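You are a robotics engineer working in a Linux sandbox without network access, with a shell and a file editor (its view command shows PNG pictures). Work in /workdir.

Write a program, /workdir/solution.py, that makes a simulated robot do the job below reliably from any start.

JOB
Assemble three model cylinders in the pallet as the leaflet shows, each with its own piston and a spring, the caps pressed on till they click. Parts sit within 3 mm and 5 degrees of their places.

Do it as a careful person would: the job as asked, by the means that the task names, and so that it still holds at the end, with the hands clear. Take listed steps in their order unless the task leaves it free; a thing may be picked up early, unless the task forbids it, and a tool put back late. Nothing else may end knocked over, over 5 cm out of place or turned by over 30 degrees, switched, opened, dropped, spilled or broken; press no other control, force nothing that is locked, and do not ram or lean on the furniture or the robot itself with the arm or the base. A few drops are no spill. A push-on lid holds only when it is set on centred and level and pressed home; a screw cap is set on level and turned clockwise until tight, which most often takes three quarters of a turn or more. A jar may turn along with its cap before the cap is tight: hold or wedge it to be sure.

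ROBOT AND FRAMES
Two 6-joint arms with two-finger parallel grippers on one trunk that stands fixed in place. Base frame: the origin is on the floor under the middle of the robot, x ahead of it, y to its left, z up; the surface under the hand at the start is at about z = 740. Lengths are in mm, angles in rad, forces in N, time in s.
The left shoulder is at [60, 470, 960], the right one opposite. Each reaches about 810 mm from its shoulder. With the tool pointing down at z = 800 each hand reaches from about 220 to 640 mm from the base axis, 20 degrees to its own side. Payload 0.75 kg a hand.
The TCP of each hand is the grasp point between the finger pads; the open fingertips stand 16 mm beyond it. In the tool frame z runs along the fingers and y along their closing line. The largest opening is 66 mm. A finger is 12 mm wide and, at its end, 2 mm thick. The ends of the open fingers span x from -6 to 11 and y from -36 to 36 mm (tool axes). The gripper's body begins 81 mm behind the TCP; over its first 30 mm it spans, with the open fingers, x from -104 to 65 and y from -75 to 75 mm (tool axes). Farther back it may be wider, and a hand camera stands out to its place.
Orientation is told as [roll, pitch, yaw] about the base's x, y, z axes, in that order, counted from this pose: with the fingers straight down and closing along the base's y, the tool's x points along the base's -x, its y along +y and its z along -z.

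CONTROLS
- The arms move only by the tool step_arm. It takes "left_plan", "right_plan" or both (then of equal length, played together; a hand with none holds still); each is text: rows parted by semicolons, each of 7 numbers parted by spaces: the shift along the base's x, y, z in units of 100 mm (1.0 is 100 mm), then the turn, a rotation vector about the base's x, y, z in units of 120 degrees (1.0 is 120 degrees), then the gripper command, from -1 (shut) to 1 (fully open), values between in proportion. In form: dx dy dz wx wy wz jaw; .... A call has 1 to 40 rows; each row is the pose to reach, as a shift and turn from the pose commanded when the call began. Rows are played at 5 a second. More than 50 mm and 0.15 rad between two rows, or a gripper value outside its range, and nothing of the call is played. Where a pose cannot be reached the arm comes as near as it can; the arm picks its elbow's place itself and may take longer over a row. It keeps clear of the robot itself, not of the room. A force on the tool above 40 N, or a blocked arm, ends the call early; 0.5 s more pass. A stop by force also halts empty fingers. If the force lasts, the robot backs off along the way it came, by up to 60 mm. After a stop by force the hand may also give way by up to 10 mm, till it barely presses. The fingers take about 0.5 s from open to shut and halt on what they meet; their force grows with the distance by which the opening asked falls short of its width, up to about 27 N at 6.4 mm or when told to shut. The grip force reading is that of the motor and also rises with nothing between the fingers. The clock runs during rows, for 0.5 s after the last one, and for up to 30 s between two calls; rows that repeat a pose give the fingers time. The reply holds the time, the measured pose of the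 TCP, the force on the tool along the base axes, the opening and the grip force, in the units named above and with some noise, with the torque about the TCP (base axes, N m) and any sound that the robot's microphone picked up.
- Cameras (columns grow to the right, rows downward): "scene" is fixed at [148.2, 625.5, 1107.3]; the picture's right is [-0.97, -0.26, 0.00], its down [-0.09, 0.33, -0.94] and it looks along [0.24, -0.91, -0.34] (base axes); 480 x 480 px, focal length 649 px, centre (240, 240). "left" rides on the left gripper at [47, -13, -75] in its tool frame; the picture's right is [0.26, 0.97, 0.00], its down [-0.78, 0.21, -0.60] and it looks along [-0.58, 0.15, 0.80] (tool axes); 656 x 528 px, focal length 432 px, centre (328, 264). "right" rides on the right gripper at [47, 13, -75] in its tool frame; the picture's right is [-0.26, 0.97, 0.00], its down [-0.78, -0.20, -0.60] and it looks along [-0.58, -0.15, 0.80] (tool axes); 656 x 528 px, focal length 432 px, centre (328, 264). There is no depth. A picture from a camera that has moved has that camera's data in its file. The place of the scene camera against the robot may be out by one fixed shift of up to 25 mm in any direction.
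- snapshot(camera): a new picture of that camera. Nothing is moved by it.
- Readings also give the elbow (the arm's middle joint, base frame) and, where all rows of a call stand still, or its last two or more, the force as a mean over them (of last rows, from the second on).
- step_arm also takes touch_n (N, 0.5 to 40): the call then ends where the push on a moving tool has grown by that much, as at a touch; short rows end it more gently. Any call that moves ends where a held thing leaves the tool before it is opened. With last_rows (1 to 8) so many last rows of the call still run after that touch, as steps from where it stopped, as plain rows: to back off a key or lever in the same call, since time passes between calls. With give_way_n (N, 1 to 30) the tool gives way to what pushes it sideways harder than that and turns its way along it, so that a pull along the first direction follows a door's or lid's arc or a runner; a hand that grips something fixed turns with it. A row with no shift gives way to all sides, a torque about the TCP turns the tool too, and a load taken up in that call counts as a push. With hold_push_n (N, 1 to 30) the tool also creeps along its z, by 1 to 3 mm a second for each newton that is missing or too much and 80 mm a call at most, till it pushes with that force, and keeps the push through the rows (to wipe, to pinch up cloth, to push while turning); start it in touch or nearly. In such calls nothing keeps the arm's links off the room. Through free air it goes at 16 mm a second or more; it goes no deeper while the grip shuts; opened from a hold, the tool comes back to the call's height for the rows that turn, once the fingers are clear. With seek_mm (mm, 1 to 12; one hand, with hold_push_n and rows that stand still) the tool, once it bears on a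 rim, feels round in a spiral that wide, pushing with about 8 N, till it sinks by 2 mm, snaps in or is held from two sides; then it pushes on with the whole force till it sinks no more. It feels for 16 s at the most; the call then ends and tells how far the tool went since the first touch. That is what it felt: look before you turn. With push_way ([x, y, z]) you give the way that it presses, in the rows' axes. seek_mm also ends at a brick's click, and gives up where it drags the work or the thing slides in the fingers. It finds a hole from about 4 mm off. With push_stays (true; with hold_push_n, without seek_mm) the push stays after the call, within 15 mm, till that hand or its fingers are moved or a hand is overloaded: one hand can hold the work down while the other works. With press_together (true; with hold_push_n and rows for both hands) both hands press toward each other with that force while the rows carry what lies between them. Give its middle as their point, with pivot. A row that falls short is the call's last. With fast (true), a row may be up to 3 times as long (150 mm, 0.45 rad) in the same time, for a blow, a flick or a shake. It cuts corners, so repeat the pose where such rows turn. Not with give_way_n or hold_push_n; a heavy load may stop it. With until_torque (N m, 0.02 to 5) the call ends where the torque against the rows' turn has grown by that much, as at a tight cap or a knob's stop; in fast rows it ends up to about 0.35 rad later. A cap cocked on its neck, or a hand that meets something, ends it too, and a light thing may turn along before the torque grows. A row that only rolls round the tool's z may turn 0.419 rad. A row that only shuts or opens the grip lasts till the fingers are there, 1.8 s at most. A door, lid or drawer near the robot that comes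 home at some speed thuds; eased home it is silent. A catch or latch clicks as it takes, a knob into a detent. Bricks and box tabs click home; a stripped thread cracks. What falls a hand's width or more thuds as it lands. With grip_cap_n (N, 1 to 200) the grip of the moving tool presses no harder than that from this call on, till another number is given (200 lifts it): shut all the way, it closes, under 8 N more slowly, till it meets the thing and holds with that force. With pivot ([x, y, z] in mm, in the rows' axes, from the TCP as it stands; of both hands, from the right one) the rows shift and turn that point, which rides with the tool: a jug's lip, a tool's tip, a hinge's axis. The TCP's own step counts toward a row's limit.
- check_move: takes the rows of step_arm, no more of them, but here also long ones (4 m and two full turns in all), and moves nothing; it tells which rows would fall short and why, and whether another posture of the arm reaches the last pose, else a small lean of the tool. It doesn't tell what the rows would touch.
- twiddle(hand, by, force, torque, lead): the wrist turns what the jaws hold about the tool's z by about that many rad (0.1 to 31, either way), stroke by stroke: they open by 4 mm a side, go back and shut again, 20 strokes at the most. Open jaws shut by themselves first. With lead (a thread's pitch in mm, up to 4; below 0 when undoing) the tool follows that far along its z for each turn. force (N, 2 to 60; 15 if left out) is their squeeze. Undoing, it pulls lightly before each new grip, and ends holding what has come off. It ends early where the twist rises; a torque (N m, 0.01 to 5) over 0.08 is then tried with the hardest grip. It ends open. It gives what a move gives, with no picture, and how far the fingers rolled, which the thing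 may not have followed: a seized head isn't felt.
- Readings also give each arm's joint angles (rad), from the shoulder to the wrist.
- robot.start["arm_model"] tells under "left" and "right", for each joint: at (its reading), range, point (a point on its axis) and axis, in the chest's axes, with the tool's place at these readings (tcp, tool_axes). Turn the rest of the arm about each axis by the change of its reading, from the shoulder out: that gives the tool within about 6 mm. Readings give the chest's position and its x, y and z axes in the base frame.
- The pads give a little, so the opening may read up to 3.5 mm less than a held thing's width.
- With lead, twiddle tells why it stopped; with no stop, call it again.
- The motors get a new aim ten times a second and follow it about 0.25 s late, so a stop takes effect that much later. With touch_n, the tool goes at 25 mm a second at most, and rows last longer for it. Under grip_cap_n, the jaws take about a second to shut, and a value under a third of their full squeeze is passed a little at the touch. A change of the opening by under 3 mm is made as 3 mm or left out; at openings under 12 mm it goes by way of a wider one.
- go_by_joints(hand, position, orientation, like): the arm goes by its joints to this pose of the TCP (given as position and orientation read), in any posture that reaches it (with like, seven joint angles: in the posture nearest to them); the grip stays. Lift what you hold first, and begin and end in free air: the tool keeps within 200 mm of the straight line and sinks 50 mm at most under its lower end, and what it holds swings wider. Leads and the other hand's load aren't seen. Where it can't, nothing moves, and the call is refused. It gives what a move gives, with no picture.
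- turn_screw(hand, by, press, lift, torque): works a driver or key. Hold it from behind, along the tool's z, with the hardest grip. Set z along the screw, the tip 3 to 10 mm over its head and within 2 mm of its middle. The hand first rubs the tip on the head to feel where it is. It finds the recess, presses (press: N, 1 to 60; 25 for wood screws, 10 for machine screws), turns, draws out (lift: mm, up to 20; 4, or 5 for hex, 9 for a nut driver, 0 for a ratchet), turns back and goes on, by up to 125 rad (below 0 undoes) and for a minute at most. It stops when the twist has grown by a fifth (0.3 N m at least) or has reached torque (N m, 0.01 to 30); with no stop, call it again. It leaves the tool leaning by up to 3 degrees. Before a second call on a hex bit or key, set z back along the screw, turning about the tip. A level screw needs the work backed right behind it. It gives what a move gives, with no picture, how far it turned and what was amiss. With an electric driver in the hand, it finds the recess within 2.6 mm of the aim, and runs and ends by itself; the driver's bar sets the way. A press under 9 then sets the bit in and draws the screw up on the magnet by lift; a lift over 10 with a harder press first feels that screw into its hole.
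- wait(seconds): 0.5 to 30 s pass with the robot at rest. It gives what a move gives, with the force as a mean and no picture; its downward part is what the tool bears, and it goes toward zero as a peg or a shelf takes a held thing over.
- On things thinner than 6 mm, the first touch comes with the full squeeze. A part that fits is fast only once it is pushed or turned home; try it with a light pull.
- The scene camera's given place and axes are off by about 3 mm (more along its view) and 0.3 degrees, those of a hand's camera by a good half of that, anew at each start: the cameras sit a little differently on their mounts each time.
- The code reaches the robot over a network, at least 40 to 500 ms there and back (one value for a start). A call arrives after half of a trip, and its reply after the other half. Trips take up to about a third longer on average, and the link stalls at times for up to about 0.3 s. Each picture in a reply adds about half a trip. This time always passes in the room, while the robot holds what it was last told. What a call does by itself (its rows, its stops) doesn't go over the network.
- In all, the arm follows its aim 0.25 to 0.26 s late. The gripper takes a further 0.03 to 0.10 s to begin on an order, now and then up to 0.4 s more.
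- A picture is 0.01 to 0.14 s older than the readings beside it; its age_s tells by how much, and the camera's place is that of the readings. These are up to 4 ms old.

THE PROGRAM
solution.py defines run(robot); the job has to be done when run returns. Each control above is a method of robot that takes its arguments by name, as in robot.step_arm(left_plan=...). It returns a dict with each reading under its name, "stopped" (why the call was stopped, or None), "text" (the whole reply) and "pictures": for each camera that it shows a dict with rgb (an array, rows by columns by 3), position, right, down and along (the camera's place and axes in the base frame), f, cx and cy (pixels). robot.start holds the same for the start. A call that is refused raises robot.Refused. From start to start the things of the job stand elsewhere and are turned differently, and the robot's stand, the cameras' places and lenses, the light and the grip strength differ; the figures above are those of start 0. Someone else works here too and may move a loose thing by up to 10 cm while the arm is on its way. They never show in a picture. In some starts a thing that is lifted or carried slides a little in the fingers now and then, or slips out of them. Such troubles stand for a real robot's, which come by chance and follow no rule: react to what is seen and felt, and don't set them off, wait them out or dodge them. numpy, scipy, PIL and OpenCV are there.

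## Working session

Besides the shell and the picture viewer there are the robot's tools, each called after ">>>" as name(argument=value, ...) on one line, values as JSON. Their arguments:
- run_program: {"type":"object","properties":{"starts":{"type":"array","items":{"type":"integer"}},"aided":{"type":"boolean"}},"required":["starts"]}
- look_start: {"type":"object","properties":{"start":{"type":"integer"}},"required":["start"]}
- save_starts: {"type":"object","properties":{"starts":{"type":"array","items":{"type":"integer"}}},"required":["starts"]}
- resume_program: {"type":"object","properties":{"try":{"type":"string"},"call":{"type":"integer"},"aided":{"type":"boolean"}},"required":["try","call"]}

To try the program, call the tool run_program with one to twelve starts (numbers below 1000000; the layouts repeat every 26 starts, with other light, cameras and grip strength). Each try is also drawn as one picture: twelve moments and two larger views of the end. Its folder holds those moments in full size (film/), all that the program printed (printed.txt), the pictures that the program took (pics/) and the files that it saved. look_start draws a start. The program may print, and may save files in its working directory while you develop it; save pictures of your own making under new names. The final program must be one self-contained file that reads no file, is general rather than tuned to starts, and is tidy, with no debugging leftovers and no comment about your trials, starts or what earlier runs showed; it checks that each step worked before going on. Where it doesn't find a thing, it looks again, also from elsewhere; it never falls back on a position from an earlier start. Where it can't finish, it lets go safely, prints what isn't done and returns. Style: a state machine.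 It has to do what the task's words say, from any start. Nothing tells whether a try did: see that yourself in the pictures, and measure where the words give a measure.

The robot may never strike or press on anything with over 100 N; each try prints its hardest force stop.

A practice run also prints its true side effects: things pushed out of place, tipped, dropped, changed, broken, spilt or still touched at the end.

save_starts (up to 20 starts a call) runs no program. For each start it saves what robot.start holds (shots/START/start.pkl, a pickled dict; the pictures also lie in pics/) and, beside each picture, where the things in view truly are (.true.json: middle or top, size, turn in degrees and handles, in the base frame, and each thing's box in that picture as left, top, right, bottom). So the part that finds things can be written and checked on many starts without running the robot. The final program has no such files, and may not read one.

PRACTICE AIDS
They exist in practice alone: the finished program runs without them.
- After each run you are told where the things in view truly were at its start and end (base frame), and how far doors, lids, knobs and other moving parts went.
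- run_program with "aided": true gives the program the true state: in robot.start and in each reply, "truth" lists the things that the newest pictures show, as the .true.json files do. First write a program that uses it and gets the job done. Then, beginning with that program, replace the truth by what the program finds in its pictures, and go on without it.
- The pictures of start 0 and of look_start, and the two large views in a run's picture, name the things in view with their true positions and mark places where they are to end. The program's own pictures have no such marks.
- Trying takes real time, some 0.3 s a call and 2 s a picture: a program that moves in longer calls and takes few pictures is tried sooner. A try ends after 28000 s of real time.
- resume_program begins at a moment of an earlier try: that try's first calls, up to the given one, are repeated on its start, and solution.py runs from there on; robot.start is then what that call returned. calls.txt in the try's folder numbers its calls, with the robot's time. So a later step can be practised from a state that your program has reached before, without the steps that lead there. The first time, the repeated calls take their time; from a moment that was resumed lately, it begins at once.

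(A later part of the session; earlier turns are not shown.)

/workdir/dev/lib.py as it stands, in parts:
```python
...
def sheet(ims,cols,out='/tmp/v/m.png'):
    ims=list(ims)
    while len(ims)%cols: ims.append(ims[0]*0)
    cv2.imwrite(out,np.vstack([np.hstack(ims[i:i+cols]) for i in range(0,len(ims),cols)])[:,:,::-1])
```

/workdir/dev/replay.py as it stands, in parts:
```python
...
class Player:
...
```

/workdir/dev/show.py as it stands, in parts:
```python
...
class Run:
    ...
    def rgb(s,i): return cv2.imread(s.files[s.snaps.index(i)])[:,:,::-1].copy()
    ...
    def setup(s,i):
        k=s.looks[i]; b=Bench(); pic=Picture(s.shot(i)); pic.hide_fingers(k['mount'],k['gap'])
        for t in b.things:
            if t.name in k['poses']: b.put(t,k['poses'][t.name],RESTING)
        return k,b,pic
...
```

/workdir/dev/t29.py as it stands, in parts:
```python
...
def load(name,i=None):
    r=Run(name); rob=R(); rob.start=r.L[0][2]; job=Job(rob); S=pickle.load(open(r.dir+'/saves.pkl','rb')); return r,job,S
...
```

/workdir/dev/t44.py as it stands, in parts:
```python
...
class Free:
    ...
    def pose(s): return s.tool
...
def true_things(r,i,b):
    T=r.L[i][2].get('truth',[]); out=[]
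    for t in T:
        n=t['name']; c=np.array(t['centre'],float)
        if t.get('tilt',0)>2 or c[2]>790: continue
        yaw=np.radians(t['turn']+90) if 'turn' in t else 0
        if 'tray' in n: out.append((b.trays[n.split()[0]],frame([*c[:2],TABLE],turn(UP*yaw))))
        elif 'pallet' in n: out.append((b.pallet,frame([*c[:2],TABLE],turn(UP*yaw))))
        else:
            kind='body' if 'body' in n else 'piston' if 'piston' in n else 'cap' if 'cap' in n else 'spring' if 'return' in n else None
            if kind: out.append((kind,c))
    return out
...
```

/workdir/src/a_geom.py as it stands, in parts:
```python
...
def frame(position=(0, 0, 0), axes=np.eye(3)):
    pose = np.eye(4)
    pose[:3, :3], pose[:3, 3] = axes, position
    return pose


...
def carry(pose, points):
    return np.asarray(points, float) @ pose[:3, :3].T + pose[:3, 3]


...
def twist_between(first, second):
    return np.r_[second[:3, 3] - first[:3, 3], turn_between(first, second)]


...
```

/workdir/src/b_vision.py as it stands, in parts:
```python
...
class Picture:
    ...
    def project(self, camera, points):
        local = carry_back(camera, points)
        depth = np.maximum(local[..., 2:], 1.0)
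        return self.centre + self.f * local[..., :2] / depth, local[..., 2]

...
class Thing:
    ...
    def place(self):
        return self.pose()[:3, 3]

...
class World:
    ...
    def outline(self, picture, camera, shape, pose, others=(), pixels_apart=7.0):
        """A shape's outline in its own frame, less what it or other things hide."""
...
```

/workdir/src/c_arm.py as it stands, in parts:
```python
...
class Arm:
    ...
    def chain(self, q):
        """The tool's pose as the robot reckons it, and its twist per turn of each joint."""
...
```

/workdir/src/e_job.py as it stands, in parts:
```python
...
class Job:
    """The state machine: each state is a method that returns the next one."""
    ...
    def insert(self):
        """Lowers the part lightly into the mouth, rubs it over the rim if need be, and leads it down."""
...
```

```bash
cd /workdir && sed -i "s/yaw=np.radians(t\['turn'\]+90) if 'turn' in t else 0/yaw=np.radians(t['yaw']+90)/" dev/t44.py && (python3 dev/t44.py /tmp/ea.pkl 60 023_start1165 & python3 dev/t44.py /tmp/eb.pkl 130 023_start333; wait) && cat > dev/t45.py <<'E'
from replay import *
for f in sys.argv[1:]:
  R=pickle.load(open(f,'rb'))
  for name in sorted({x['name'] for x in R}):
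    job=Job(Player(Run(name),0))
    for x in R:
        if x['name']!=name or x['side']!='right': continue
        A=job.arms[x['side']]; d=twist_between(A.chain(x['q'])[0],x['true']); e=twist_between(x['est'],x['true'])
        print(name[-6:],x['i'],x['state'][:6],'q%.2f n%d'%(x['quality'],x['n']),'q',x['q'].round(1),'true-read',d[:3].round(1),np.degrees(d[3:]).round(1),'true-est',e[:3].round(1),np.degrees(e[3:]).round(1),'sd%.1f'%np.degrees(np.sqrt(np.diag(x['cov'])[3:].max())))
E
python3 dev/t45.py /tmp/ea.pkl /tmp/eb.pkl | tr -s ' '
```

```text
Traceback (most recent call last):
  File "/workdir/dev/t44.py", line 28, in <module>
    for a,c in true_things(r,i,b):
               ~~~~~~~~~~~^^^^^^^
  File "/workdir/dev/t44.py", line 14, in true_things
    yaw=np.radians(t['yaw']+90)
                   ~^^^^^^^
KeyError: 'yaw'
Traceback (most recent call last):
  File "/workdir/dev/t44.py", line 28, in <module>
    for a,c in true_things(r,i,b):
               ~~~~~~~~~~~^^^^^^^
  File "/workdir/dev/t44.py", line 14, in true_things
    yaw=np.radians(t['yaw']+90)
                   ~^^^^^^^
KeyError: 'yaw'
Traceback (most recent call last):
  File "/workdir/dev/t45.py", line 3, in <module>
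    R=pickle.load(open(f,'rb'))
                  ~~~~^^^^^^^^
FileNotFoundError: [Errno 2] No such file or directory: '/tmp/ea.pkl'
```

```bash
cd /workdir && sed -i "s/t\['yaw'\]+90/t.get('yaw',-90)+90/" dev/t44.py && (python3 dev/t44.py /tmp/ea.pkl 60 023_start1165 & python3 dev/t44.py /tmp/eb.pkl 100 023_start333; wait) && python3 dev/t45.py /tmp/ea.pkl /tmp/eb.pkl | tr -s ' '
```

```text
rt1165 11 survey q0.84 n1 q [ 0.6 -0.1 1.9 0. 1.3 -0. ] true-read [ 0.5 -11.6 5.2] [ 0.3 -2.2 0.2] true-est [ -3.6 -12. -6.5] [ 0.8 0.2 -0.4] sd1.0
rt1165 14 survey q0.89 n7 q [ 0.3 -0.2 2.3 0. 1.1 -0. ] true-read [ 1.9 -2.9 0.2] [-2.1 -0.5 1. ] true-est [ -2.8 -1. -11.7] [-1. 0.2 -3.3] sd0.2
rt1165 16 survey q0.88 n7 q [ 0.4 -0. 2.3 0. 0.9 0.6] true-read [ 2. -2.2 1. ] [-1.7 -0.5 1.5] true-est [-2.2 -4. -9. ] [-0.2 0.2 -2.8] sd0.2
rt1165 18 find_p q0.82 n5 q [0.9 0.2 1.8 0. 1.2 0.5] true-read [ 1.7 -0.2 -0.5] [-1.3 -2.2 0.7] true-est [-3. -6. -2.8] [ 0.4 -0.7 -3. ] sd0.2
rt1165 20 find_p q0.80 n5 q [ 0.8 0.2 1.8 0. 1.1 -0.2] true-read [ 1.4 0.6 -0.2] [-1.6 -1.9 0.7] true-est [-12.9 0.7 -0.4] [-0.2 -0.4 -1.9] sd0.2
rt1165 22 find_p q0.90 n4 q [1. 0.1 1.7 0.1 1.3 1. ] true-read [ 2.3 -1. -0.6] [-0.9 -2.3 0.4] true-est [-9.3 -3.3 -1.6] [ 0.9 -0.2 -0.9] sd0.2
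rt1165 47 approa q0.73 n3 q [1. 0.8 1. 0. 0.8 0. ] true-read [-0.3 3.3 0.3] [-1. -1.2 1.3] true-est [ -5.8 -13.4 4.9] [ 0.9 0.2 -0.9] sd0.3
rt1165 50 pick q0.75 n4 q [1. 1. 0.8 0. 0.9 0. ] true-read [-1.6 4.4 -0.8] [-1.2 -1.3 0.3] true-est [-4. -6.5 -0.1] [ 0.3 0. -2. ] sd0.2
rt1165 54 lift q0.26 n1 q [1. 1.1 0.8 0. 0.9 0. ] true-read [-20.5 27. 8.8] [ 3. -2.2 2.1] true-est [-22.6 16.7 9.8] [ 4.5 -0.7 -0.1] sd2.3
rt1165 56 bring q0.32 n1 q [ 0.7 0.3 2.2 -0.4 0.2 0.8] true-read [-16.9 5.7 -5.9] [-1.3 -0.3 1.4] true-est [-31.9 -14.7 -19.2] [-0.7 0.9 -1.7] sd0.3
rt1165 58 bring q0.31 n1 q [ 0.7 0.1 2.2 -0.2 0.5 0.5] true-read [-183.3 51.8 10.2] [-1.7 -1.7 1.6] true-est [-198.1 33.2 -8.1] [-1. -0.2 -1.1] sd0.5
rt1165 60 bring q0.60 n1 q [ 0.7 0.3 2.2 -0.5 0.3 0.8] true-read [-1.9 5.7 0.5] [-0.4 0.2 1.9] true-est [-17.1 -14.8 -13. ] [ 0.2 1.5 -1.2] sd0.3
art333 11 survey q0.86 n1 q [ 0.6 -0.1 1.9 -0. 1.3 -0. ] true-read [ 2.7 8.9 -3.4] [-4. -1.7 0.4] true-est [ 0.8 10.5 -6.6] [-2. 0. -0.8] sd1.1
art333 14 survey q0.92 n7 q [ 0.2 -0.2 2.3 0. 1. -0. ] true-read [ 0.7 -2.3 -1. ] [-2.3 -0.7 0.9] true-est [-4.7 -0.2 -3.3] [0.1 0.2 0.7] sd0.2
art333 16 survey q0.89 n7 q [ 0.3 -0.1 2.3 0. 0.9 0.5] true-read [ 0.9 -1.7 -0.5] [-1.8 -0.9 1.2] true-est [-5.2 -1.2 -2.6] [0. 0.1 0.5] sd0.2
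art333 18 find_p q0.98 n3 q [0.9 0.2 1.8 0. 1.2 0.4] true-read [ 1.5 0.1 -1. ] [-1.5 -2. 0.5] true-est [-3.5 -1.9 -0.8] [ 0.5 0. -0.7] sd0.2
art333 20 find_p q0.92 n5 q [ 0.8 0.2 1.8 0.1 1.1 -0.3] true-read [ 2. 0.2 -0.7] [-1.8 -1.5 0.6] true-est [-5.5 2.7 0.5] [-0.2 0.4 -0.4] sd0.2
art333 47 approa q0.81 n4 q [ 1. 0.8 1.2 0.1 0.7 -0. ] true-read [-2.6 4.1 -0.3] [-1.2 -1.3 0.6] true-est [-4.6 -1. 0.1] [-0.1 0.4 -0.2] sd0.2
art333 50 pick q0.84 n3 q [ 1. 1. 0.9 0. 0.8 -0. ] true-read [-2.5 4.6 -0.5] [-1.4 -1.3 0.1] true-est [-4.4 -0.2 -0. ] [-0.1 0.2 -0.3] sd0.3
art333 54 lift q0.38 n1 q [ 1. 1. 0.9 0.1 0.7 -0. ] true-read [-19.5 24.2 -18.2] [-1. -1.6 -1.3] true-est [-21.1 19.6 -17.5] [ 0.3 -0.1 -1.7] sd2.3
art333 56 bring q0.72 n1 q [ 0.8 0.3 2.2 -0.8 0.2 1.1] true-read [-3.3 6.6 0.6] [-0.5 -0.6 1.9] true-est [-4.3 -0.7 -0.2] [ 0.1 0.1 -0. ] sd0.2
art333 59 align q0.46 n1 q [ 0.8 0.3 2.2 -1.1 0.2 1.4] true-read [-30.9 -1.1 -13.2] [-0.9 0.5 1.2] true-est [-30.7 -8.9 -13.4] [-0.6 0.9 -0.9] sd0.3
art333 61 align q0.43 n1 q [ 0.8 0.3 2.2 -1. 0.2 1.3] true-read [-28.4 -0.2 -12.9] [-0.3 -0. 3.5] true-est [-28.8 -7.8 -13.1] [0.1 0.4 1.4] sd0.3
art333 63 align q0.45 n1 q [ 0.8 0.3 2.2 -1. 0.2 1.4] true-read [-29.8 0.2 -13.2] [-0.2 0.2 2.3] true-est [-30.1 -7.4 -13.6] [0.1 0.7 0.1] sd0.3
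art333 69 verify q0.76 n2 q [ 0.8 0.2 2.3 -0.9 0.2 1.2] true-read [-3.3 6.8 0.5] [-0.5 -0.4 2. ] true-est [-4.1 -0.7 -0.2] [ 0.1 0.2 -0. ] sd0.2
art333 91 approa q0.90 n6 q [ 1. 0.5 1.7 0.2 0.8 -0.7] true-read [-0.9 0.9 -1.2] [-1.1 -1.7 1.2] true-est [-2. -0.9 -0.3] [0.1 0. 0.1] sd0.1
art333 94 pick q0.92 n4 q [ 1. 0.6 1.6 0.2 0.8 -0.7] true-read [-1.4 1.6 -1.2] [-1.1 -1.7 1.2] true-est [-2.1 -0.7 0. ] [0. 0.1 0.1] sd0.1
art333 98 lift q0.92 n3 q [ 1. 0.6 1.6 0.2 0.8 -0.7] true-read [-1.9 -2. 0.2] [-1.1 -1.7 1.3] true-est [-2.6 -4. 1.6] [-0. 0.1 0.2] sd0.3
art333 100 bring q0.62 n2 q [ 0.8 0.5 1.8 0. 0.7 -0. ] true-read [-1.8 1.4 -1.4] [-0.9 -2.7 1.2] true-est [-4.2 -0.8 -0.6] [ 0.6 -1.3 -0. ] sd0.2
```

```bash
cd /workdir && python3 - <<'E'
import sys; sys.path.insert(0,'dev')
from replay import *
r=Run('023_start1165'); ims=[]
R={x['i']:x for x in pickle.load(open('/tmp/ea.pkl','rb'))}
for i in(11,14):
    k,b,pic=r.setup(i); t=b.trays['green']; z=1.25
    im=cv2.resize(np.uint8(255*(r.rgb(i)/255)**.7),None,fx=z,fy=z,interpolation=cv2.INTER_CUBIC)
    for cam,pose,col in((k['cam'],t.pose(),(255,255,0)),(R[i]['true']@k['mount'],frame([373,-385,740]),(255,0,255))):
        cv=b.outline(pic,cam,t.shape,pose,(),6.); u=pic.project(cam,carry(pose,cv[:,:3]))[0]
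        for q in (u+.5)*z-.5: cv2.circle(im,(int(q[0]*16),int(q[1]*16)),14,col,-1,cv2.LINE_AA,4)
    ims.append(im[:420]); print(t.place(),k['cam'][:3,3],(R[i]['true']@k['mount'])[:3,3])
sheet(ims,2)
E
```

```text
[ 382.14 -378.12  740.  ] [ 286.86 -305.78 1071.  ] [ 283.37 -318.37 1064.38]
[ 381.72 -378.09  739.99] [ 264.92 -403.02  998.25] [ 262.17 -400.01  986.83]
```

View /tmp/v/m.png

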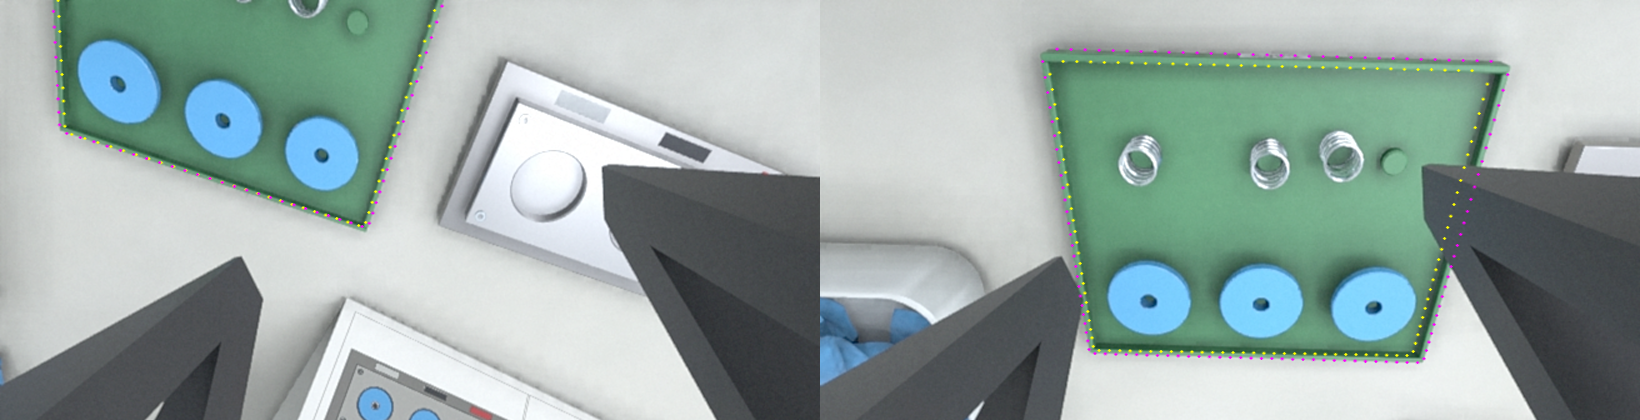

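```bash
cd /workdir; wc -l src/*.py; cat src/a_geom.py
```

```text
   339 src/a_geom.py
   394 src/b_vision.py
   281 src/c_arm.py
   326 src/d_bench.py
   719 src/e_job.py
  2059 total
"""Assembles three model cylinders (body, piston, spring, cap) in the pallet.

The arms' readings are some degrees off and their joints stick, so:
  * every hand picture is fitted to the known outlines of the things in view, and a
    Kalman filter learns from that both where the things are and how the arms err;
  * every fine move ends in a fading shake of the joints, which frees them of friction.
Lengths are in mm, angles in rad unless a name or comment says otherwise.
"""
from collections import namedtuple
from itertools import product
from operator import itemgetter

import cv2
import numpy as np
from scipy.optimize import least_squares
from scipy.spatial.transform import Rotation

TABLE = 740.0
UP = np.array([0.0, 0.0, 1.0])
TOOL_DOWN = np.diag([-1.0, 1.0, -1.0])
SIDES = ("left", "right")


# ---------------------------------------------------------------- rigid motions

def turn(vector):
    return cv2.Rodrigues(np.asarray(vector, float))[0]


def turn_between(first, second):
    return Rotation.from_matrix(second[:3, :3] @ first[:3, :3].T).as_rotvec()


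def frame(position=(0, 0, 0), axes=np.eye(3)):
    pose = np.eye(4)
    pose[:3, :3], pose[:3, 3] = axes, position
    return pose


def squared(axes):
    u, _, v = np.linalg.svd(axes)
    return u @ v


def carry(pose, points):
    return np.asarray(points, float) @ pose[:3, :3].T + pose[:3, 3]


def carry_back(pose, points):
    return (np.asarray(points, float) - pose[:3, 3]) @ pose[:3, :3]


def placed(pose, curve):
    """The points and tangents of a curve that is given in a pose's frame."""
    return carry(pose, curve[:, :3]), curve[:, 3:6] @ pose[:3, :3].T


def posed(pose, curve):
    return np.column_stack([*placed(pose, curve), curve[:, 6]])


def nudged(pose, twist):
    """The pose shifted by twist[:3] and turned about its own origin by twist[3:]."""
    return frame(pose[:3, 3] + twist[:3], turn(twist[3:]) @ pose[:3, :3])


def shifted(pose, shift):
    return frame(pose[:3, 3] + shift, pose[:3, :3])


def raised(pose, height):
    return shifted(pose, UP * height)


def twist_between(first, second):
    return np.r_[second[:3, 3] - first[:3, 3], turn_between(first, second)]


def lever(offset):
    """Restates a twist for a point that lies at this offset."""
    matrix = np.eye(6)
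    matrix[:3, 3:] = np.cross(np.eye(3), offset).T
    return matrix


def both(axes):
    return np.kron(np.eye(2), axes)


def unit(vectors):
    return vectors / (np.linalg.norm(vectors, axis=-1, keepdims=True) + 1e-12)


def grid(reach, step):
    """Level shifts on a square grid."""
    steps = np.arange(-int(reach / step), int(reach / step) + 1) * step
    x, y = np.meshgrid(steps, steps)
    return np.c_[x.ravel(), y.ravel(), np.zeros(x.size)]


def level_distance(first, second):
    return float(np.linalg.norm((first - second)[:2]))


def slant(pose):
    """Degrees between a pose's z and the vertical."""
    return float(np.degrees(np.arccos(np.clip(pose[2, 2], -1, 1))))


# ---------------------------------------------------------------- shapes
# A shape gives its outline as seen from an eye (points, tangents and weights, in its own
# frame, which stands on the middle of its foot), a patch, its solid, and hulls and straight
# walls that hold all its edges. A weight below zero marks a point that tells only which way the
# edges near it run.

# Points of one colour, the share of them that should show it, and a gain for a faint outline.
Patch = namedtuple("Patch", "points colour needed gain", defaults=(0.6, 1.0))
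PLAIN_PATCH = Patch(np.zeros((0, 3)), None)


def ring(radius, z, step, weight=1.0, centre=(0, 0)):
    count = int(np.clip(2 * np.pi * radius / step, 10, 72))
    angle = np.arange(count) * 2 * np.pi / count
    cos, sin = np.cos(angle), np.sin(angle)
    return np.c_[centre[0] + radius * cos, centre[1] + radius * sin, np.full(count, z),
                 -sin, cos, np.zeros(count), np.full(count, weight)]


def line(start, end, step, weight=1.0):
    start, end = np.array(start, float), np.array(end, float)
    count = int(np.clip(np.linalg.norm(end - start) / step, 2, 40))
    part = (np.arange(count)[:, None] + 0.5) / count
    return np.c_[start + (end - start) * part, np.tile(unit(end - start), (count, 1)),
                 np.full(count, weight)]


def flanks(radius, low, high, eye, step, weight=1.0):
    bearing = np.arctan2(eye[1], eye[0])
    spread = np.arccos(min(1.0, radius / max(np.hypot(eye[0], eye[1]), 1e-6)))
    feet = [(radius * np.cos(a), radius * np.sin(a)) for a in (bearing - spread, bearing + spread)]
    return np.vstack([line((*foot, low), (*foot, high), step, weight) for foot in feet])


def rectangle(half_x, half_y, z, step, weight=1.0, centre=(0, 0)):
    corners = [(centre[0] + a * half_x, centre[1] + b * half_y, z)
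               for a, b in ((-1, -1), (1, -1), (1, 1), (-1, 1), (-1, -1))]
    return np.vstack([line(a, b, step, weight) for a, b in zip(corners, corners[1:])])


def sides(*boxes):
    """For each of four sides, its corners on all of the rectangles (half_x, half_y, z)."""
    corners = np.array([(-1, -1, 1), (1, -1, 1), (1, 1, 1), (-1, 1, 1), (-1, -1, 1)])
    return [np.vstack([corners[side:side + 2] * box for box in boxes]) for side in range(4)]


def facing(curve, eye):
    """Which points of an anticlockwise level curve have their outer side toward the eye."""
    outward = np.c_[curve[:, 4], -curve[:, 3]]
    return ((eye[:2] - curve[:, :2]) * outward).sum(1) > 0


class Round:
    """A turned part: rings (radius, z, weight) and tubes (inner, outer, low, high)."""
    yaws, walls, ends = (0.0,), [], [frame()]      # ends: the poses that map it onto itself

    def __init__(self, kind, colour, rings, tubes, face, core, rests):
        self.kind, self.colour, self.rings, self.tubes = kind, colour, rings, tubes
        self.rests = np.array(rests)    # the slants, in degrees, at which it rests on a flat
        self.radius = max(tube[1] for tube in tubes)
        self.height = max(tube[3] for tube in tubes)
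        self.middle, self.reach = UP * self.height / 2, np.hypot(self.radius, self.height)
        self.face, self.core = (np.vstack([ring(r, z, r / 2.5)[:, :3] for r, z in circles])
                                for circles in (face, core))
        self.hulls = [np.vstack([ring(outer, z, 6)[:, :3] for z in ends]) for _, outer, *ends in tubes]
        # Poses over a spot on the ground: as it is laid out, and as it may lie after a fall.
        self.stances = [frame(), frame(UP * Tray.POST)] if kind == "cap" else [frame()]
        self.tumbles = self.stances[1:]
        for tilt in np.radians([*rests, *(tilt for tilt in np.arange(22, 170, 22.5)
                                          if abs(tilt - self.rests).min() > 10)]):
            for azimuth in np.linspace(0, 2 * np.pi, 1 + int(19.5 * np.sin(tilt)), endpoint=False):
                axes = turn(UP * azimuth) @ turn([0, tilt, 0])
                self.tumbles.append(frame(np.r_[-axes[:2] @ self.middle, -self.lowest(axes[2, 2])], axes))

    def rise(self, eye):
        return unit(eye - self.middle)[2]

    def patch(self, eye):
        return Patch(self.face if self.rise(eye) > 0.5 else self.core, self.colour)

    def lowest(self, rise):
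        """The height of its lowest point over its foot's middle, if its axis rises by so much."""
        return min(z * rise - outer * np.sqrt(max(0.0, 1 - rise ** 2))
                   for _, outer, *ends in self.tubes for z in ends)

    def outline(self, eye, step):
        curves = [ring(r, z, step, weight) for r, z, weight in self.rings]
        return curves + [flanks(outer, low + 0.5, high - 0.5, eye, step)
                         for _, outer, low, high in self.tubes if high - low > 8]

    def solid(self, points, margin):
        radius, z = np.hypot(points[..., 0], points[..., 1]), points[..., 2]
        inside = np.zeros(z.shape, bool)
        for inner, outer, low, high in self.tubes:
            inside |= ((radius >= (inner - margin if inner else 0)) & (radius < outer + margin)
                       & (z > low - margin) & (z < high + margin))
        return inside

    def distance(self, points):
        radius, z = np.hypot(points[..., 0], points[..., 1]), points[..., 2]
        return np.min([np.maximum(np.maximum(radius - outer, inner - radius - 99 * (inner == 0)),
                                  np.maximum(z - high, low - z))
                       for inner, outer, low, high in self.tubes], axis=0)


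class Spring(Round):
    """Only the outermost edges of the wire are used, so the coils' turn doesn't matter."""
    COIL, WIRE = 7.3, 0.6
    ends = [frame(), frame(UP * 20, TOOL_DOWN)]

    def __init__(self):
        super().__init__("spring", "wire", [], [(6.7, 7.9, 0, 20)], [(self.COIL, 19.4)],
                         [(7, z) for z in (1, 7, 13, 19)], (0, 90))
        self.tumbles = [pose for pose in self.tumbles if slant(pose) < 50 or abs(slant(pose) - 90) < 1]

    def patch(self, eye):
        if self.rise(eye) > 0.7:
            return Patch(self.face, self.colour)
        return Patch(self.core, self.colour, 0.95 if np.linalg.norm(eye) > 130 else 0.6, 1.5)

    def outline(self, eye, step):
        curves, rise = [flanks(self.radius, 2, 18, eye, step, 0.7)], self.rise(eye)
        if abs(rise) < 0.7:
            coils = np.vstack([ring(self.COIL, z, step / 1.5, -1) for z in (4.5, 8.2, 11.8, 15.5)])
            curves.append(coils[coils[:, :2] @ unit(eye[:2]) > 0.8 * self.COIL])
        for z, near in ((self.WIRE, rise > 0), (self.height - self.WIRE, rise <= 0)):
            wire = ring(self.COIL, z, step / 1.5)
            across = unit(np.cross(wire[:, 3:6], eye - wire[:, :3]))
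            across *= np.sign((across[:, :2] * wire[:, :2]).sum(1))[:, None]
            outer, inner = wire.copy(), wire.copy()
            outer[:, :3] += self.WIRE * across
            inner[:, :3] -= self.WIRE * across
            toward = facing(wire, eye)
            curves += [outer[toward]] if near else [outer[~toward], inner]
        return curves

    def solid(self, points, margin):
        return super().solid(points, margin) & (margin > 0)


class Tray:
    kind, half, height, floor, reach = "tray", (74.7, 92.2), 12.0, 5.0, 120.0
    yaws, stances = np.radians(np.arange(-30, 31, 3)), [frame(UP * z) for z in (-14, 0, 14)]
    hulls, walls = [], sides((*half, 0), (*half, height), (half[0] - 4, half[1] - 4, floor))
    POST = 10.0     # the caps are laid out on posts of this height, the springs on low pins

    def __init__(self, colour):
        self.colour = colour
        self.posts = [(x, y, radius, self.floor + height) for y in (-55, 0, 55) if colour == "green"
                      for x, radius, height in ((33, 12, self.POST), (33, 4, 14), (-33, 6, 4))]

    def patch(self, eye):
        return Patch(rectangle(self.half[0] - 9, self.half[1] - 9, self.floor, 14)[:, :3], self.colour)

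    def outline(self, eye, step):
        rim = rectangle(*self.half, self.height, 1.5 * step)
        near = facing(rim, eye)
        foot = rim[near] * [1, 1, 0, 1, 1, 1, 0.3]
        return [rim[~near], foot]

    def solid(self, points, margin):
        x, y, z = np.abs(points[..., 0]), np.abs(points[..., 1]), points[..., 2]
        beyond = np.maximum(x - self.half[0], y - self.half[1])
        return (beyond < margin) & (beyond > -3) & (z < self.height + margin)

    def distance(self, points):
        beyond = (np.abs(points[..., :2]) - self.half).max(-1)
        return np.min([np.maximum(np.abs(beyond + 1.5) - 1.5, points[..., 2] - self.height)]
                      + [np.maximum(np.hypot(points[..., 0] - x, points[..., 1] - y) - radius, points[..., 2] - top)
                         for x, y, radius, top in self.posts], axis=0)

    def top(self, points):
        return self.floor * (np.abs(points[..., :2]) < self.half).all(-1)


class Pallet:
    kind, half, height, reach = "pallet", (50.0, 112.0), 24.0, 125.0
    block, base, floor = (36.0, 100.0), 10.0, 15.0
    pockets, mark_x = (64.0, 0.0, -64.0), -43.0
    yaws, stances = np.radians(np.arange(-21, 22, 3)), [frame()]
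    hulls = [ring(21.5, 24, 6, 1, (0, y))[:, :3] for y in pockets]
    walls = sides((*half, 0), (*half, base), (*block, height))

    def patch(self, eye):
        return PLAIN_PATCH

    def outline(self, eye, step):
        curves = [rectangle(*self.block, self.height, 1.5 * step, 0.7),
                  rectangle(*self.half, self.base, 1.5 * step, 0.5)]
        mouths = np.vstack([ring(21.45, self.height, step, 1, (0, y)) for y in self.pockets])
        throats = np.vstack([ring(20.4, self.height - 1, step, 0.7, (0, y)) for y in self.pockets])
        marks = np.vstack([rectangle(4, 15, self.base + 0.3, step, 1, (self.mark_x, y))
                           for y in self.pockets])
        return curves + [mouths, throats[~facing(throats, eye)], marks]

    def solid(self, points, margin):
        margin = min(margin, 0.0)
        x, y, z = np.abs(points[..., 0]), np.abs(points[..., 1]), points[..., 2]
        pocket = np.hypot(x, np.minimum(y, np.abs(y - self.pockets[0]))) < 20.9 - margin
        return ((x < self.block[0] + margin) & (y < self.block[1] + margin)
                & (z < self.height + margin) & ~(pocket & (z > self.floor)))

    def distance(self, points):
        return np.minimum((np.abs(points) - (*self.block, self.height)).max(-1),
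                          (np.abs(points) - (*self.half, self.base)).max(-1))

    def top(self, points):
        level = np.abs(points[..., :2])
        return np.where((level < self.block).all(-1), self.height, self.base * (level < self.half).all(-1))


def body(colour, bore):
    return Round("body", colour,
                 [(19.9, 24.8, 1), (15.5, 25, 0.7), (bore + 0.4, 20.5, 0.7), (19.9, 0.2, 0.7)],
                 [(15.2, 20, 0, 25), (bore, 19, 0, 21), (0, 19, 0, 2)],
                 [(17.7, 25)], [(14, 4), (14, 16)], (0, 90, 180))


def piston(colour, radius):
    return Round("piston", colour,
                 [(3.9, 18.9, 1), (radius, 2.9, 0.7), (radius, 0.2, 1)],
                 [(0, radius, 0, 3), (0, 4, 2, 19)],
                 [(2, 19), (radius - 1.5, 3)], [(1.5, 6), (1.5, 11), (1.5, 16), (radius - 3, 1.5)],
                 (0, 90 + np.degrees(np.arctan2(radius - 4, 16))))


def cap():
    return Round("cap", "cyan",
                 [(19.9, 8.9, 1), (4.2, 9, 0.7), (19.9, 4.1, 0.7), (14.9, 0.1, 1), (4.2, 0, 0.5)],
                 [(4.2, 20, 4, 9), (4.2, 15, 0, 5)], [(10, 9), (16, 9)], [(10, 4), (16, 6.5)], (0, 180))
```

```bash
cd /workdir; cat src/b_vision.py
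```

```text
# ---------------------------------------------------------------- pictures

TIP = np.array([3.5, 0.0, 15.9])        # middle of the fingertips' ends, in the tool frame
TOE = np.array([7.0, 0.0, 15.9])        # their lowest corner, when the hand leans


def camera_pose(shot):
    return frame(shot["position"], squared(np.c_[shot["right"], shot["down"], shot["along"]]))


def doubled(direction):
    """A picture's direction at twice its angle, so that opposite ones are alike."""
    x, y = direction.T
    return np.array([x * x - y * y, 2 * x * y]).T


def finger_edges(gap):
    """The fingers' outline in the tool frame; the last column tells the brighter side."""
    edges = []
    for sign in (1, -1):
        def at(x, out, z):
            return np.array([x, sign * (gap / 2 + out), z])
        edges += [line(at(7.0, 0, 15.9), at(0.0, 0, 15.9), 0.9, -sign),
                  line(at(-2.1, 0.2, 13.9), at(-16, 4.02, -25), 1.7, -sign),
                  line(at(8.8, 3.4, 13.7), at(14.75, 15.4, -15), 1.3, sign)]
    return np.vstack(edges)


class Picture:
    """One hand camera picture, with its edges and colours."""

    def __init__(self, shot):
        self.f, self.centre = shot["f"], np.array([shot["cx"], shot["cy"]]) - 0.5
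        self.rgb = cv2.GaussianBlur(np.asarray(shot["rgb"], np.float32), (0, 0), 0.7)
        self.size = np.array(self.rgb.shape[1::-1])
        self.tone = 12 * np.sqrt(self.rgb + 25)
        self.free = np.ones(self.rgb.shape[:2], np.float32)
        self.fields, self.tints = {}, {}

    def project(self, camera, points):
        local = carry_back(camera, points)
        depth = np.maximum(local[..., 2:], 1.0)
        return self.centre + self.f * local[..., :2] / depth, local[..., 2]

    def normals(self, camera, points, tangents):
        """Pixels, the curve's normals there, and pixels gained per mm of a point's shift."""
        pixels, depth = self.project(camera, points)
        along = unit(self.project(camera, points + 0.1 * tangents)[0] - pixels)
        normal = np.c_[along[:, 1], -along[:, 0]]
        pull = np.c_[normal * self.f, -((pixels - self.centre) * normal).sum(1)]
        return pixels, normal, pull / np.maximum(depth, 1.0)[:, None] @ camera[:3, :3].T

    def hide_fingers(self, mount, gap):
        hidden = np.zeros(self.rgb.shape[:2], np.uint8)
        corners = np.array([[8.4, 0, 16], [8.4, 2.5, 16], [13.5, 13, -9], [27, 24, -38],
                            [10, 60, -55], [-23, 6, -45], [-1.4, 0, 16]]) + [0, gap / 2, 0]
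        for sign in (1, -1):
            cv2.fillPoly(hidden, [np.int32(self.project(mount, corners * [1, sign, 1])[0])], 1)
        self.free = 1 - cv2.dilate(hidden, np.ones((7, 7), np.uint8)).astype(np.float32)
        self.free[:3] = self.free[-3:] = self.free[:, :3] = self.free[:, -3:] = 0

    def pick(self, image, pixels):
        whole = np.clip(np.rint(pixels), 0, self.size - 1).astype(np.int32)
        return image[whole[..., 1], whole[..., 0]]

    def field(self, blur):
        """Edge direction as a doubled angle, of length 1 on a clear edge, and the free area."""
        if blur not in self.fields:
            tone = cv2.GaussianBlur(self.tone, (0, 0), 0.5 + blur / 4)
            dx, dy = (cv2.Sobel(tone, -1, a, 1 - a) / 8 for a in (1, 0))
            xx, xy, yy = (dx * dx).sum(2), (dx * dy).sum(2), (dy * dy).sum(2)
            floor = 3.0 + 4 * np.median(xx + yy)
            field = np.dstack([xx - yy, 2 * xy]) * (self.free / (xx + yy + floor))[..., None]
            self.fields[blur] = np.dstack([cv2.GaussianBlur(self.sift(field), (0, 0), blur), self.free])
        return self.fields[blur]

    def sift(self, field):
        return field

    def weights(self, pixels, normal, weight):
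        """Columns of weights for an outline's points; the first one is for the whole outline."""
        return np.abs(weight)[:, None]

    def tint(self, colour):
        """1 where the picture has this colour."""
        if not self.tints:
            red, green, blue = np.moveaxis(self.rgb + 4, 2, 0)
            top, low = self.rgb.max(2) + 4, self.rgb.min(2) + 4
            light = np.percentile(top[self.free > 0], 90)
            plain = low > 0.66 * top
            ripple = cv2.GaussianBlur(np.abs(cv2.Laplacian(cv2.GaussianBlur(self.tone.mean(2), (0, 0), 0.8), -1)), (0, 0), 2.5)
            self.tints = {
                "red": (red > 1.7 * green) & (red > 1.6 * blue) & (green < 1.45 * blue) & (red > 60),
                "black": (top < 0.42 * light) & (top - low < 24),
                "silver": plain & (top > 0.42 * light),
                "wire": ripple > 0.6 + 2 * np.median(ripple),
                "cyan": (blue > 1.45 * red) & (green > 1.25 * red) & (blue > 0.5 * light),
                "blue": (blue > 1.25 * red) & (blue > 1.15 * green),
                "green": (green > 1.2 * red) & (green > 1.2 * blue)}
            self.tints = {name: mask * self.free for name, mask in self.tints.items()}
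        return self.tints[colour]

    def outlined(self, pixels, colour, width):
        """Which pixels have enough edges of this colour round them to lie on a thing so wide."""
        edges = np.linalg.norm(self.field(2.5)[..., :2], axis=2) * cv2.dilate(self.tint(colour), np.ones((5, 5)))
        return self.pick(cv2.blur(edges, (int(width), int(width))), pixels) > 2.0 / width

    def edges(self, pixels, normal, span, brighter=None):
        """Where the best edge within span pixels lies along each normal, and how strong it is."""
        steps = np.arange(-span - 1, span + 1.01, 0.5)
        path = pixels[:, None] + steps[None, :, None] * normal[:, None]
        along = np.c_[-normal[:, 1], normal[:, 0]][:, None]
        profile = 0
        for offset in (-1.5, 0, 1.5):
            where = (path + offset * along).astype(np.float32)
            profile = profile + cv2.remap(self.rgb, where[..., 0], where[..., 1], cv2.INTER_LINEAR,
                                          borderMode=cv2.BORDER_REPLICATE) / 3
        slope = profile[:, 2:] - profile[:, :-2]
        if brighter is None:
            strength = np.linalg.norm(slope, axis=2)
        else:
            strength = np.maximum(0, slope.sum(2) * brighter[:, None]) / 1.7
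        before, here, after, steps = strength[:, :-2], strength[:, 1:-1], strength[:, 2:], steps[2:-2]
        merit = ((here >= before) & (here > after)) * np.sqrt(here) * np.exp(-(steps / span) ** 2)
        best = np.arange(len(pixels)), merit.argmax(1)
        bend = np.minimum(before[best] - 2 * here[best] + after[best], -1e-6)
        offset = steps[best[1]] + np.clip(0.25 * (before[best] - after[best]) / bend, -0.3, 0.3)
        return pixels + offset[:, None] * normal, here[best] * (merit[best] > 0)

    def scores(self, camera, curve, patch, shifts, blur):
        """How well an outline (and the colour of a patch) fits at each of some shifts."""
        middle = shifts.mean(0)
        pixels, normal, _ = self.normals(camera, curve[:, :3] + middle, curve[:, 3:6])
        moved = np.float32(shifts @ camera[:3, :3]).T[:, :, None]

        def under(image, points):
            x, y, z = np.float32(carry_back(camera, points)).T[:, None] + moved
            zoom = np.float32(self.f) / np.maximum(z, 1)
            return cv2.remap(image, x * zoom + np.float32(self.centre[0]),
                             y * zoom + np.float32(self.centre[1]), cv2.INTER_NEAREST)

        weights = np.float32(self.weights(pixels, normal, curve[:, 6]))
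        found = under(self.field(blur), curve[:, :3]).reshape(len(shifts), -1)
        wanted = np.float32(np.c_[doubled(normal), np.zeros(len(curve))])[..., None] * weights[:, None]
        score = (found @ wanted.reshape(-1, weights.shape[1])
                 / np.maximum(found[:, 2::3] @ weights, 0.6 * weights.sum(0)))
        score = (score[:, 0] + score.min(1)) / 2
        if patch.colour:
            share = (under(self.tint(patch.colour), patch.points).sum(1)
                     / np.maximum(under(self.free, patch.points).sum(1), 1))
            score = score * patch.gain * np.clip(1 - (patch.needed - share) / (1.2 - patch.needed), 0, 1)
        return score

    def fit_mount(self, given, gap):
        """The camera's true place on the hand, from the fingers' outline, or None."""
        edges = finger_edges(gap)
        twist, spread = np.zeros(6), np.array([3, 3, 4, 0.005, 0.005, 0.005])
        for span in (22, 12, 6, 3):
            pixels, normal, _ = self.normals(nudged(given, twist), edges[:, :3], edges[:, 3:6])
            found, strength = self.edges(pixels, normal, span, edges[:, 6])

            def misfit(scaled):
                seen = self.project(nudged(given, scaled * spread), edges[:, :3])[0]
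                return np.r_[((seen - found) * normal).sum(1)[strength > 6], scaled]
            result = least_squares(misfit, twist / spread, loss="soft_l1", f_scale=0.3)
            twist = result.x * spread
        return nudged(given, twist) if (np.abs(result.fun) < 0.6).sum() > 0.7 * len(edges) else None


class Sifted(Picture):
    """A picture in which to find what is new: without soft shadows and the known things' edges."""
    WAYS = np.array([[np.cos(angle), np.sin(angle)] for angle in np.arange(6) * np.pi / 3])

    def __init__(self, picture):
        vars(self).update(vars(picture), free=picture.free.copy(), fields={}, tints={})
        self.tone = 1.5 * (self.tone - cv2.GaussianBlur(self.tone, (0, 0), 3.0))
        self.ruled = np.zeros((*self.free.shape, 2), np.float32)

    @staticmethod
    def paint(image, corners, value, width):
        hull = cv2.convexHull(np.int32(np.rint(corners)))
        cv2.fillConvexPoly(image, hull, value)
        cv2.polylines(image, [hull], True, value, width)

    def cover(self, corners):
        """Nothing between these corners counts."""
        self.paint(self.free, corners, 0.0, 5)

    def rule_out(self, corners):
        """No edge between these corners counts that runs as from the first to the second."""
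        self.paint(self.ruled, corners, doubled(unit(corners[1] - corners[0])).tolist(), 6)

    def sift(self, field):
        return field * np.clip(2.7 + 3.3 * (unit(field) * self.ruled).sum(2, keepdims=True), 0, 1)

    def weights(self, pixels, normal, weight):
        """Curves that fall together count once, and there is a column for each way of edge."""
        apart, double = pixels[:, None] - pixels, doubled(normal)
        near = np.exp(-(apart * normal).sum(2) ** 2 / 12 - (apart ** 2).sum(2) / 100)
        weight = np.abs(weight) / (near * np.maximum(double @ double.T, 0)).sum(1).clip(1)
        return weight[:, None] * np.c_[np.ones(len(weight)), 1 + double @ self.WAYS.T]


# ---------------------------------------------------------------- what is known of the room

RESTING = np.array([30, 30, 0.1, 0.001, 0.001, 0.1])    # doubt about a thing that stands level
SEEN, FOUND, PLAIN = 0.3, 0.35, 0.52    # least score of a thing: where expected, near there, anywhere
NOVEL = 0.19                            # and in a sifted picture


class Thing:
    """A part, tray or pallet. Its pose is kept in the frame of its holder, if it has one."""

    def __init__(self, name, shape, world):
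        self.name, self.shape = name, shape
        self.local, self.holder = None, None
        self.last_place, self.refuted = None, []
        self.slot = world.enrol(self, np.zeros(6))

    def correct(self, change):
        if self.local is not None:
            self.local = nudged(self.local, change)

    def pose(self):
        return self.local if self.holder is None else self.holder.pose() @ self.local

    def place(self):
        return self.pose()[:3, 3]

    def middle(self):
        return carry(self.pose(), self.shape.middle)

    def forget(self):
        if self.local is not None:
            self.last_place, self.local, self.holder = self.middle(), None, None

    def held(self):
        return isinstance(self.holder, Arm)

    def sensitivity(self, size):
        """The thing's twist per unit of each of the filter's states."""
        matrix = np.zeros((6, size))
        if self.holder is None:
            matrix[:, self.slot] = np.eye(6)
            return matrix
        holder = self.holder.pose()
        matrix[:, self.slot] = both(holder[:3, :3])
        return matrix + lever(self.place() - holder[:3, 3]) @ self.holder.sensitivity(size)


class World:
    """A Kalman filter over the arms' errors and the things' poses."""

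    def __init__(self):
        self.members, self.things = [], []
        self.cov = np.zeros((0, 0))

    def enrol(self, member, spread):
        first = len(self.cov)
        self.cov = np.pad(self.cov, (0, len(spread)))
        slot = np.arange(first, len(self.cov))
        self.cov[slot, slot] = np.square(spread)
        self.members.append(member)
        return slot

    def add(self, name, shape):
        self.things.append(Thing(name, shape, self))
        return self.things[-1]

    def known(self):
        return [thing for thing in self.things if thing.local is not None]

    def put(self, thing, pose, spread, holder=None):
        """Starts a thing's pose afresh."""
        thing.local = pose if holder is None else np.linalg.inv(holder.pose()) @ pose
        thing.holder = holder
        self.cov[thing.slot, :] = self.cov[:, thing.slot] = 0
        self.loosen(thing, spread)

    def loosen(self, thing, spread):
        """Adds doubt, told along the base's axes."""
        axes = np.eye(6) if thing.holder is None else both(thing.holder.pose()[:3, :3])
        self.cov[np.ix_(thing.slot, thing.slot)] += axes.T @ np.diag(np.square(spread)) @ axes

    def remember(self):
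        return self.cov.copy(), [dict(vars(member)) for member in self.members]

    def restore(self, memory):
        self.cov = memory[0].copy()
        for member, values in zip(self.members, memory[1]):
            vars(member).update(values)

    def narrow(self, matrix, spread):
        """Takes in that these sums of the states are about zero."""
        link = self.cov @ matrix.T
        self.cov = self.cov - link @ np.linalg.solve(matrix @ link + spread ** 2 * np.eye(len(matrix)), link.T)

    def fade(self, member, slot, values, spread, kept):
        """Lets some of a member's states drift back toward zero."""
        self.cov[slot, :] *= kept
        self.cov[:, slot] *= kept
        self.cov[slot, slot] += (1 - kept ** 2) * np.square(spread)
        change = np.zeros(len(self.cov))
        change[slot] = (kept - 1) * values
        member.correct(change[member.slot])

    def relative(self, thing, arm):
        """The thing's twist as the hand sees it, per unit of each state."""
        size = len(self.cov)
        return (thing.sensitivity(size)
                - lever(thing.place() - arm.pose()[:3, 3]) @ arm.sensitivity(size))

    def doubt(self, thing, arm):
        matrix = self.relative(thing, arm)
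        return np.sqrt(np.maximum(np.diag(matrix @ self.cov @ matrix.T), 0))

    def outline(self, picture, camera, shape, pose, others=(), pixels_apart=7.0):
        """A shape's outline in its own frame, less what it or other things hide."""
        eye = carry_back(pose, camera[:3, 3])
        step = pixels_apart * np.linalg.norm(eye) / picture.f
        curve = np.vstack(shape.outline(eye, step))
        march = np.r_[0.9, 1.8, np.arange(3, 45, 2.0), np.arange(45, 120, 3.5)]
        rays = curve[:, None, :3] + march[:, None] * unit(eye - curve[:, None, :3])
        shown = ~shape.solid(rays[:, :24], -0.35).any(1)
        rays = carry(pose, rays)
        for other in others:
            near = np.linalg.norm(rays[:, ::4] - other.place(), axis=2).min(1) < other.shape.reach + 8
            if near.any():
                shown[near] &= ~other.shape.solid(carry_back(other.pose(), rays[near]), 0.7).any(1)
        return curve[shown]

    def match(self, picture, camera, shape, pose, shifts, turns, blur, others=()):
        """The best of the pose's shifted and turned copies, and its score."""
        middle, best = shifted(pose, shifts.mean(0)), (pose, 0.0)
        curve = self.outline(picture, camera, shape, middle, others, 9.0)
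        patch = shape.patch(carry_back(middle, camera[:3, 3]))
        for vector in turns if len(curve) > 5 else ():
            trial = nudged(pose, np.r_[0, 0, 0, vector])
            score = picture.scores(camera, posed(trial, curve),
                                   patch._replace(points=carry(trial, patch.points)), shifts, blur)
            if score.max() > best[1]:
                best = (shifted(trial, shifts[score.argmax()]), float(score.max()))
        return best

    def in_view(self, picture, camera, shape, pose):
        """The share of a shape's outline that lies in the free part of the picture."""
        curve = np.vstack(shape.outline(carry_back(pose, camera[:3, 3]), 4.0))
        pixels, depth = picture.project(camera, carry(pose, curve[:, :3]))
        return float(np.mean(picture.pick(picture.free, pixels) * (depth > 40) * (depth < 520)))

    def fit(self, picture, arm, guesses, span=4.0):
        """Takes in a picture. guesses maps each thing to use to its rough pose in it."""
        camera = arm.camera()
        curves, pixels = {}, {}
        for thing, guess in guesses.items():
            others = [other for other in self.known() if other is not thing]
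            curve = self.outline(picture, camera, thing.shape, guess, others)
            where = picture.normals(camera, *placed(guess, curve))
            shown = (picture.pick(picture.free, where[0]) > 0) & (curve[:, 6] > 0)
            if shown.sum() > 5:
                curves[thing], pixels[thing] = curve[shown], (where[0][shown], where[1][shown])
        size = len(self.cov)
        total, agreed = np.zeros(size), {}
        weights = np.zeros((size, size))
        spans = [span * 0.7 ** k for k in range(8) if span * 0.7 ** k > 2.2] + [2.2, 2.0, 1.6]
        for stage, span in enumerate(spans if curves else ()):
            found = {thing: picture.edges(*pixels[thing], span) for thing in curves}
            for again in range(3):
                weights, pull = np.zeros((size, size)), np.zeros(size)
                for thing, curve in curves.items():
                    pose, (edge, strength) = thing.pose(), found[thing]
                    points, tangents = placed(pose, curve)
                    seen, normal, gain = picture.normals(arm.camera(), points, tangents)
                    miss = ((edge - seen) * normal).sum(1)
                    doubtful = ((edge - pixels[thing][0]) * normal).sum(1) if stage + again == 0 else miss
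                    weight = (curve[:, 6] * strength ** 2 / (strength ** 2 + 36)
                              / (1 + (3.5 * doubtful / span) ** 2) / 0.9 ** 2)
                    rows = np.c_[gain, np.cross(points - pose[:3, 3], gain)]
                    matrix = self.relative(thing, arm)
                    weights += matrix.T @ (rows.T @ (rows * weight[:, None])) @ matrix
                    pull += matrix.T @ (rows.T @ (weight * miss))
                    agreed[thing] = float(np.mean((np.abs(miss) < 0.9) & (strength > 3)))
                    if again == 2:
                        pixels[thing] = (seen, normal)
                step = np.linalg.solve(np.eye(size) + self.cov @ weights,
                                       self.cov @ (pull + weights @ total)) - total
                for member in self.members:
                    member.correct(step[member.slot])
                total += step
        cov = np.linalg.solve(np.eye(size) + self.cov @ weights, self.cov)
        self.cov = (cov + cov.T) / 2
        return agreed
```

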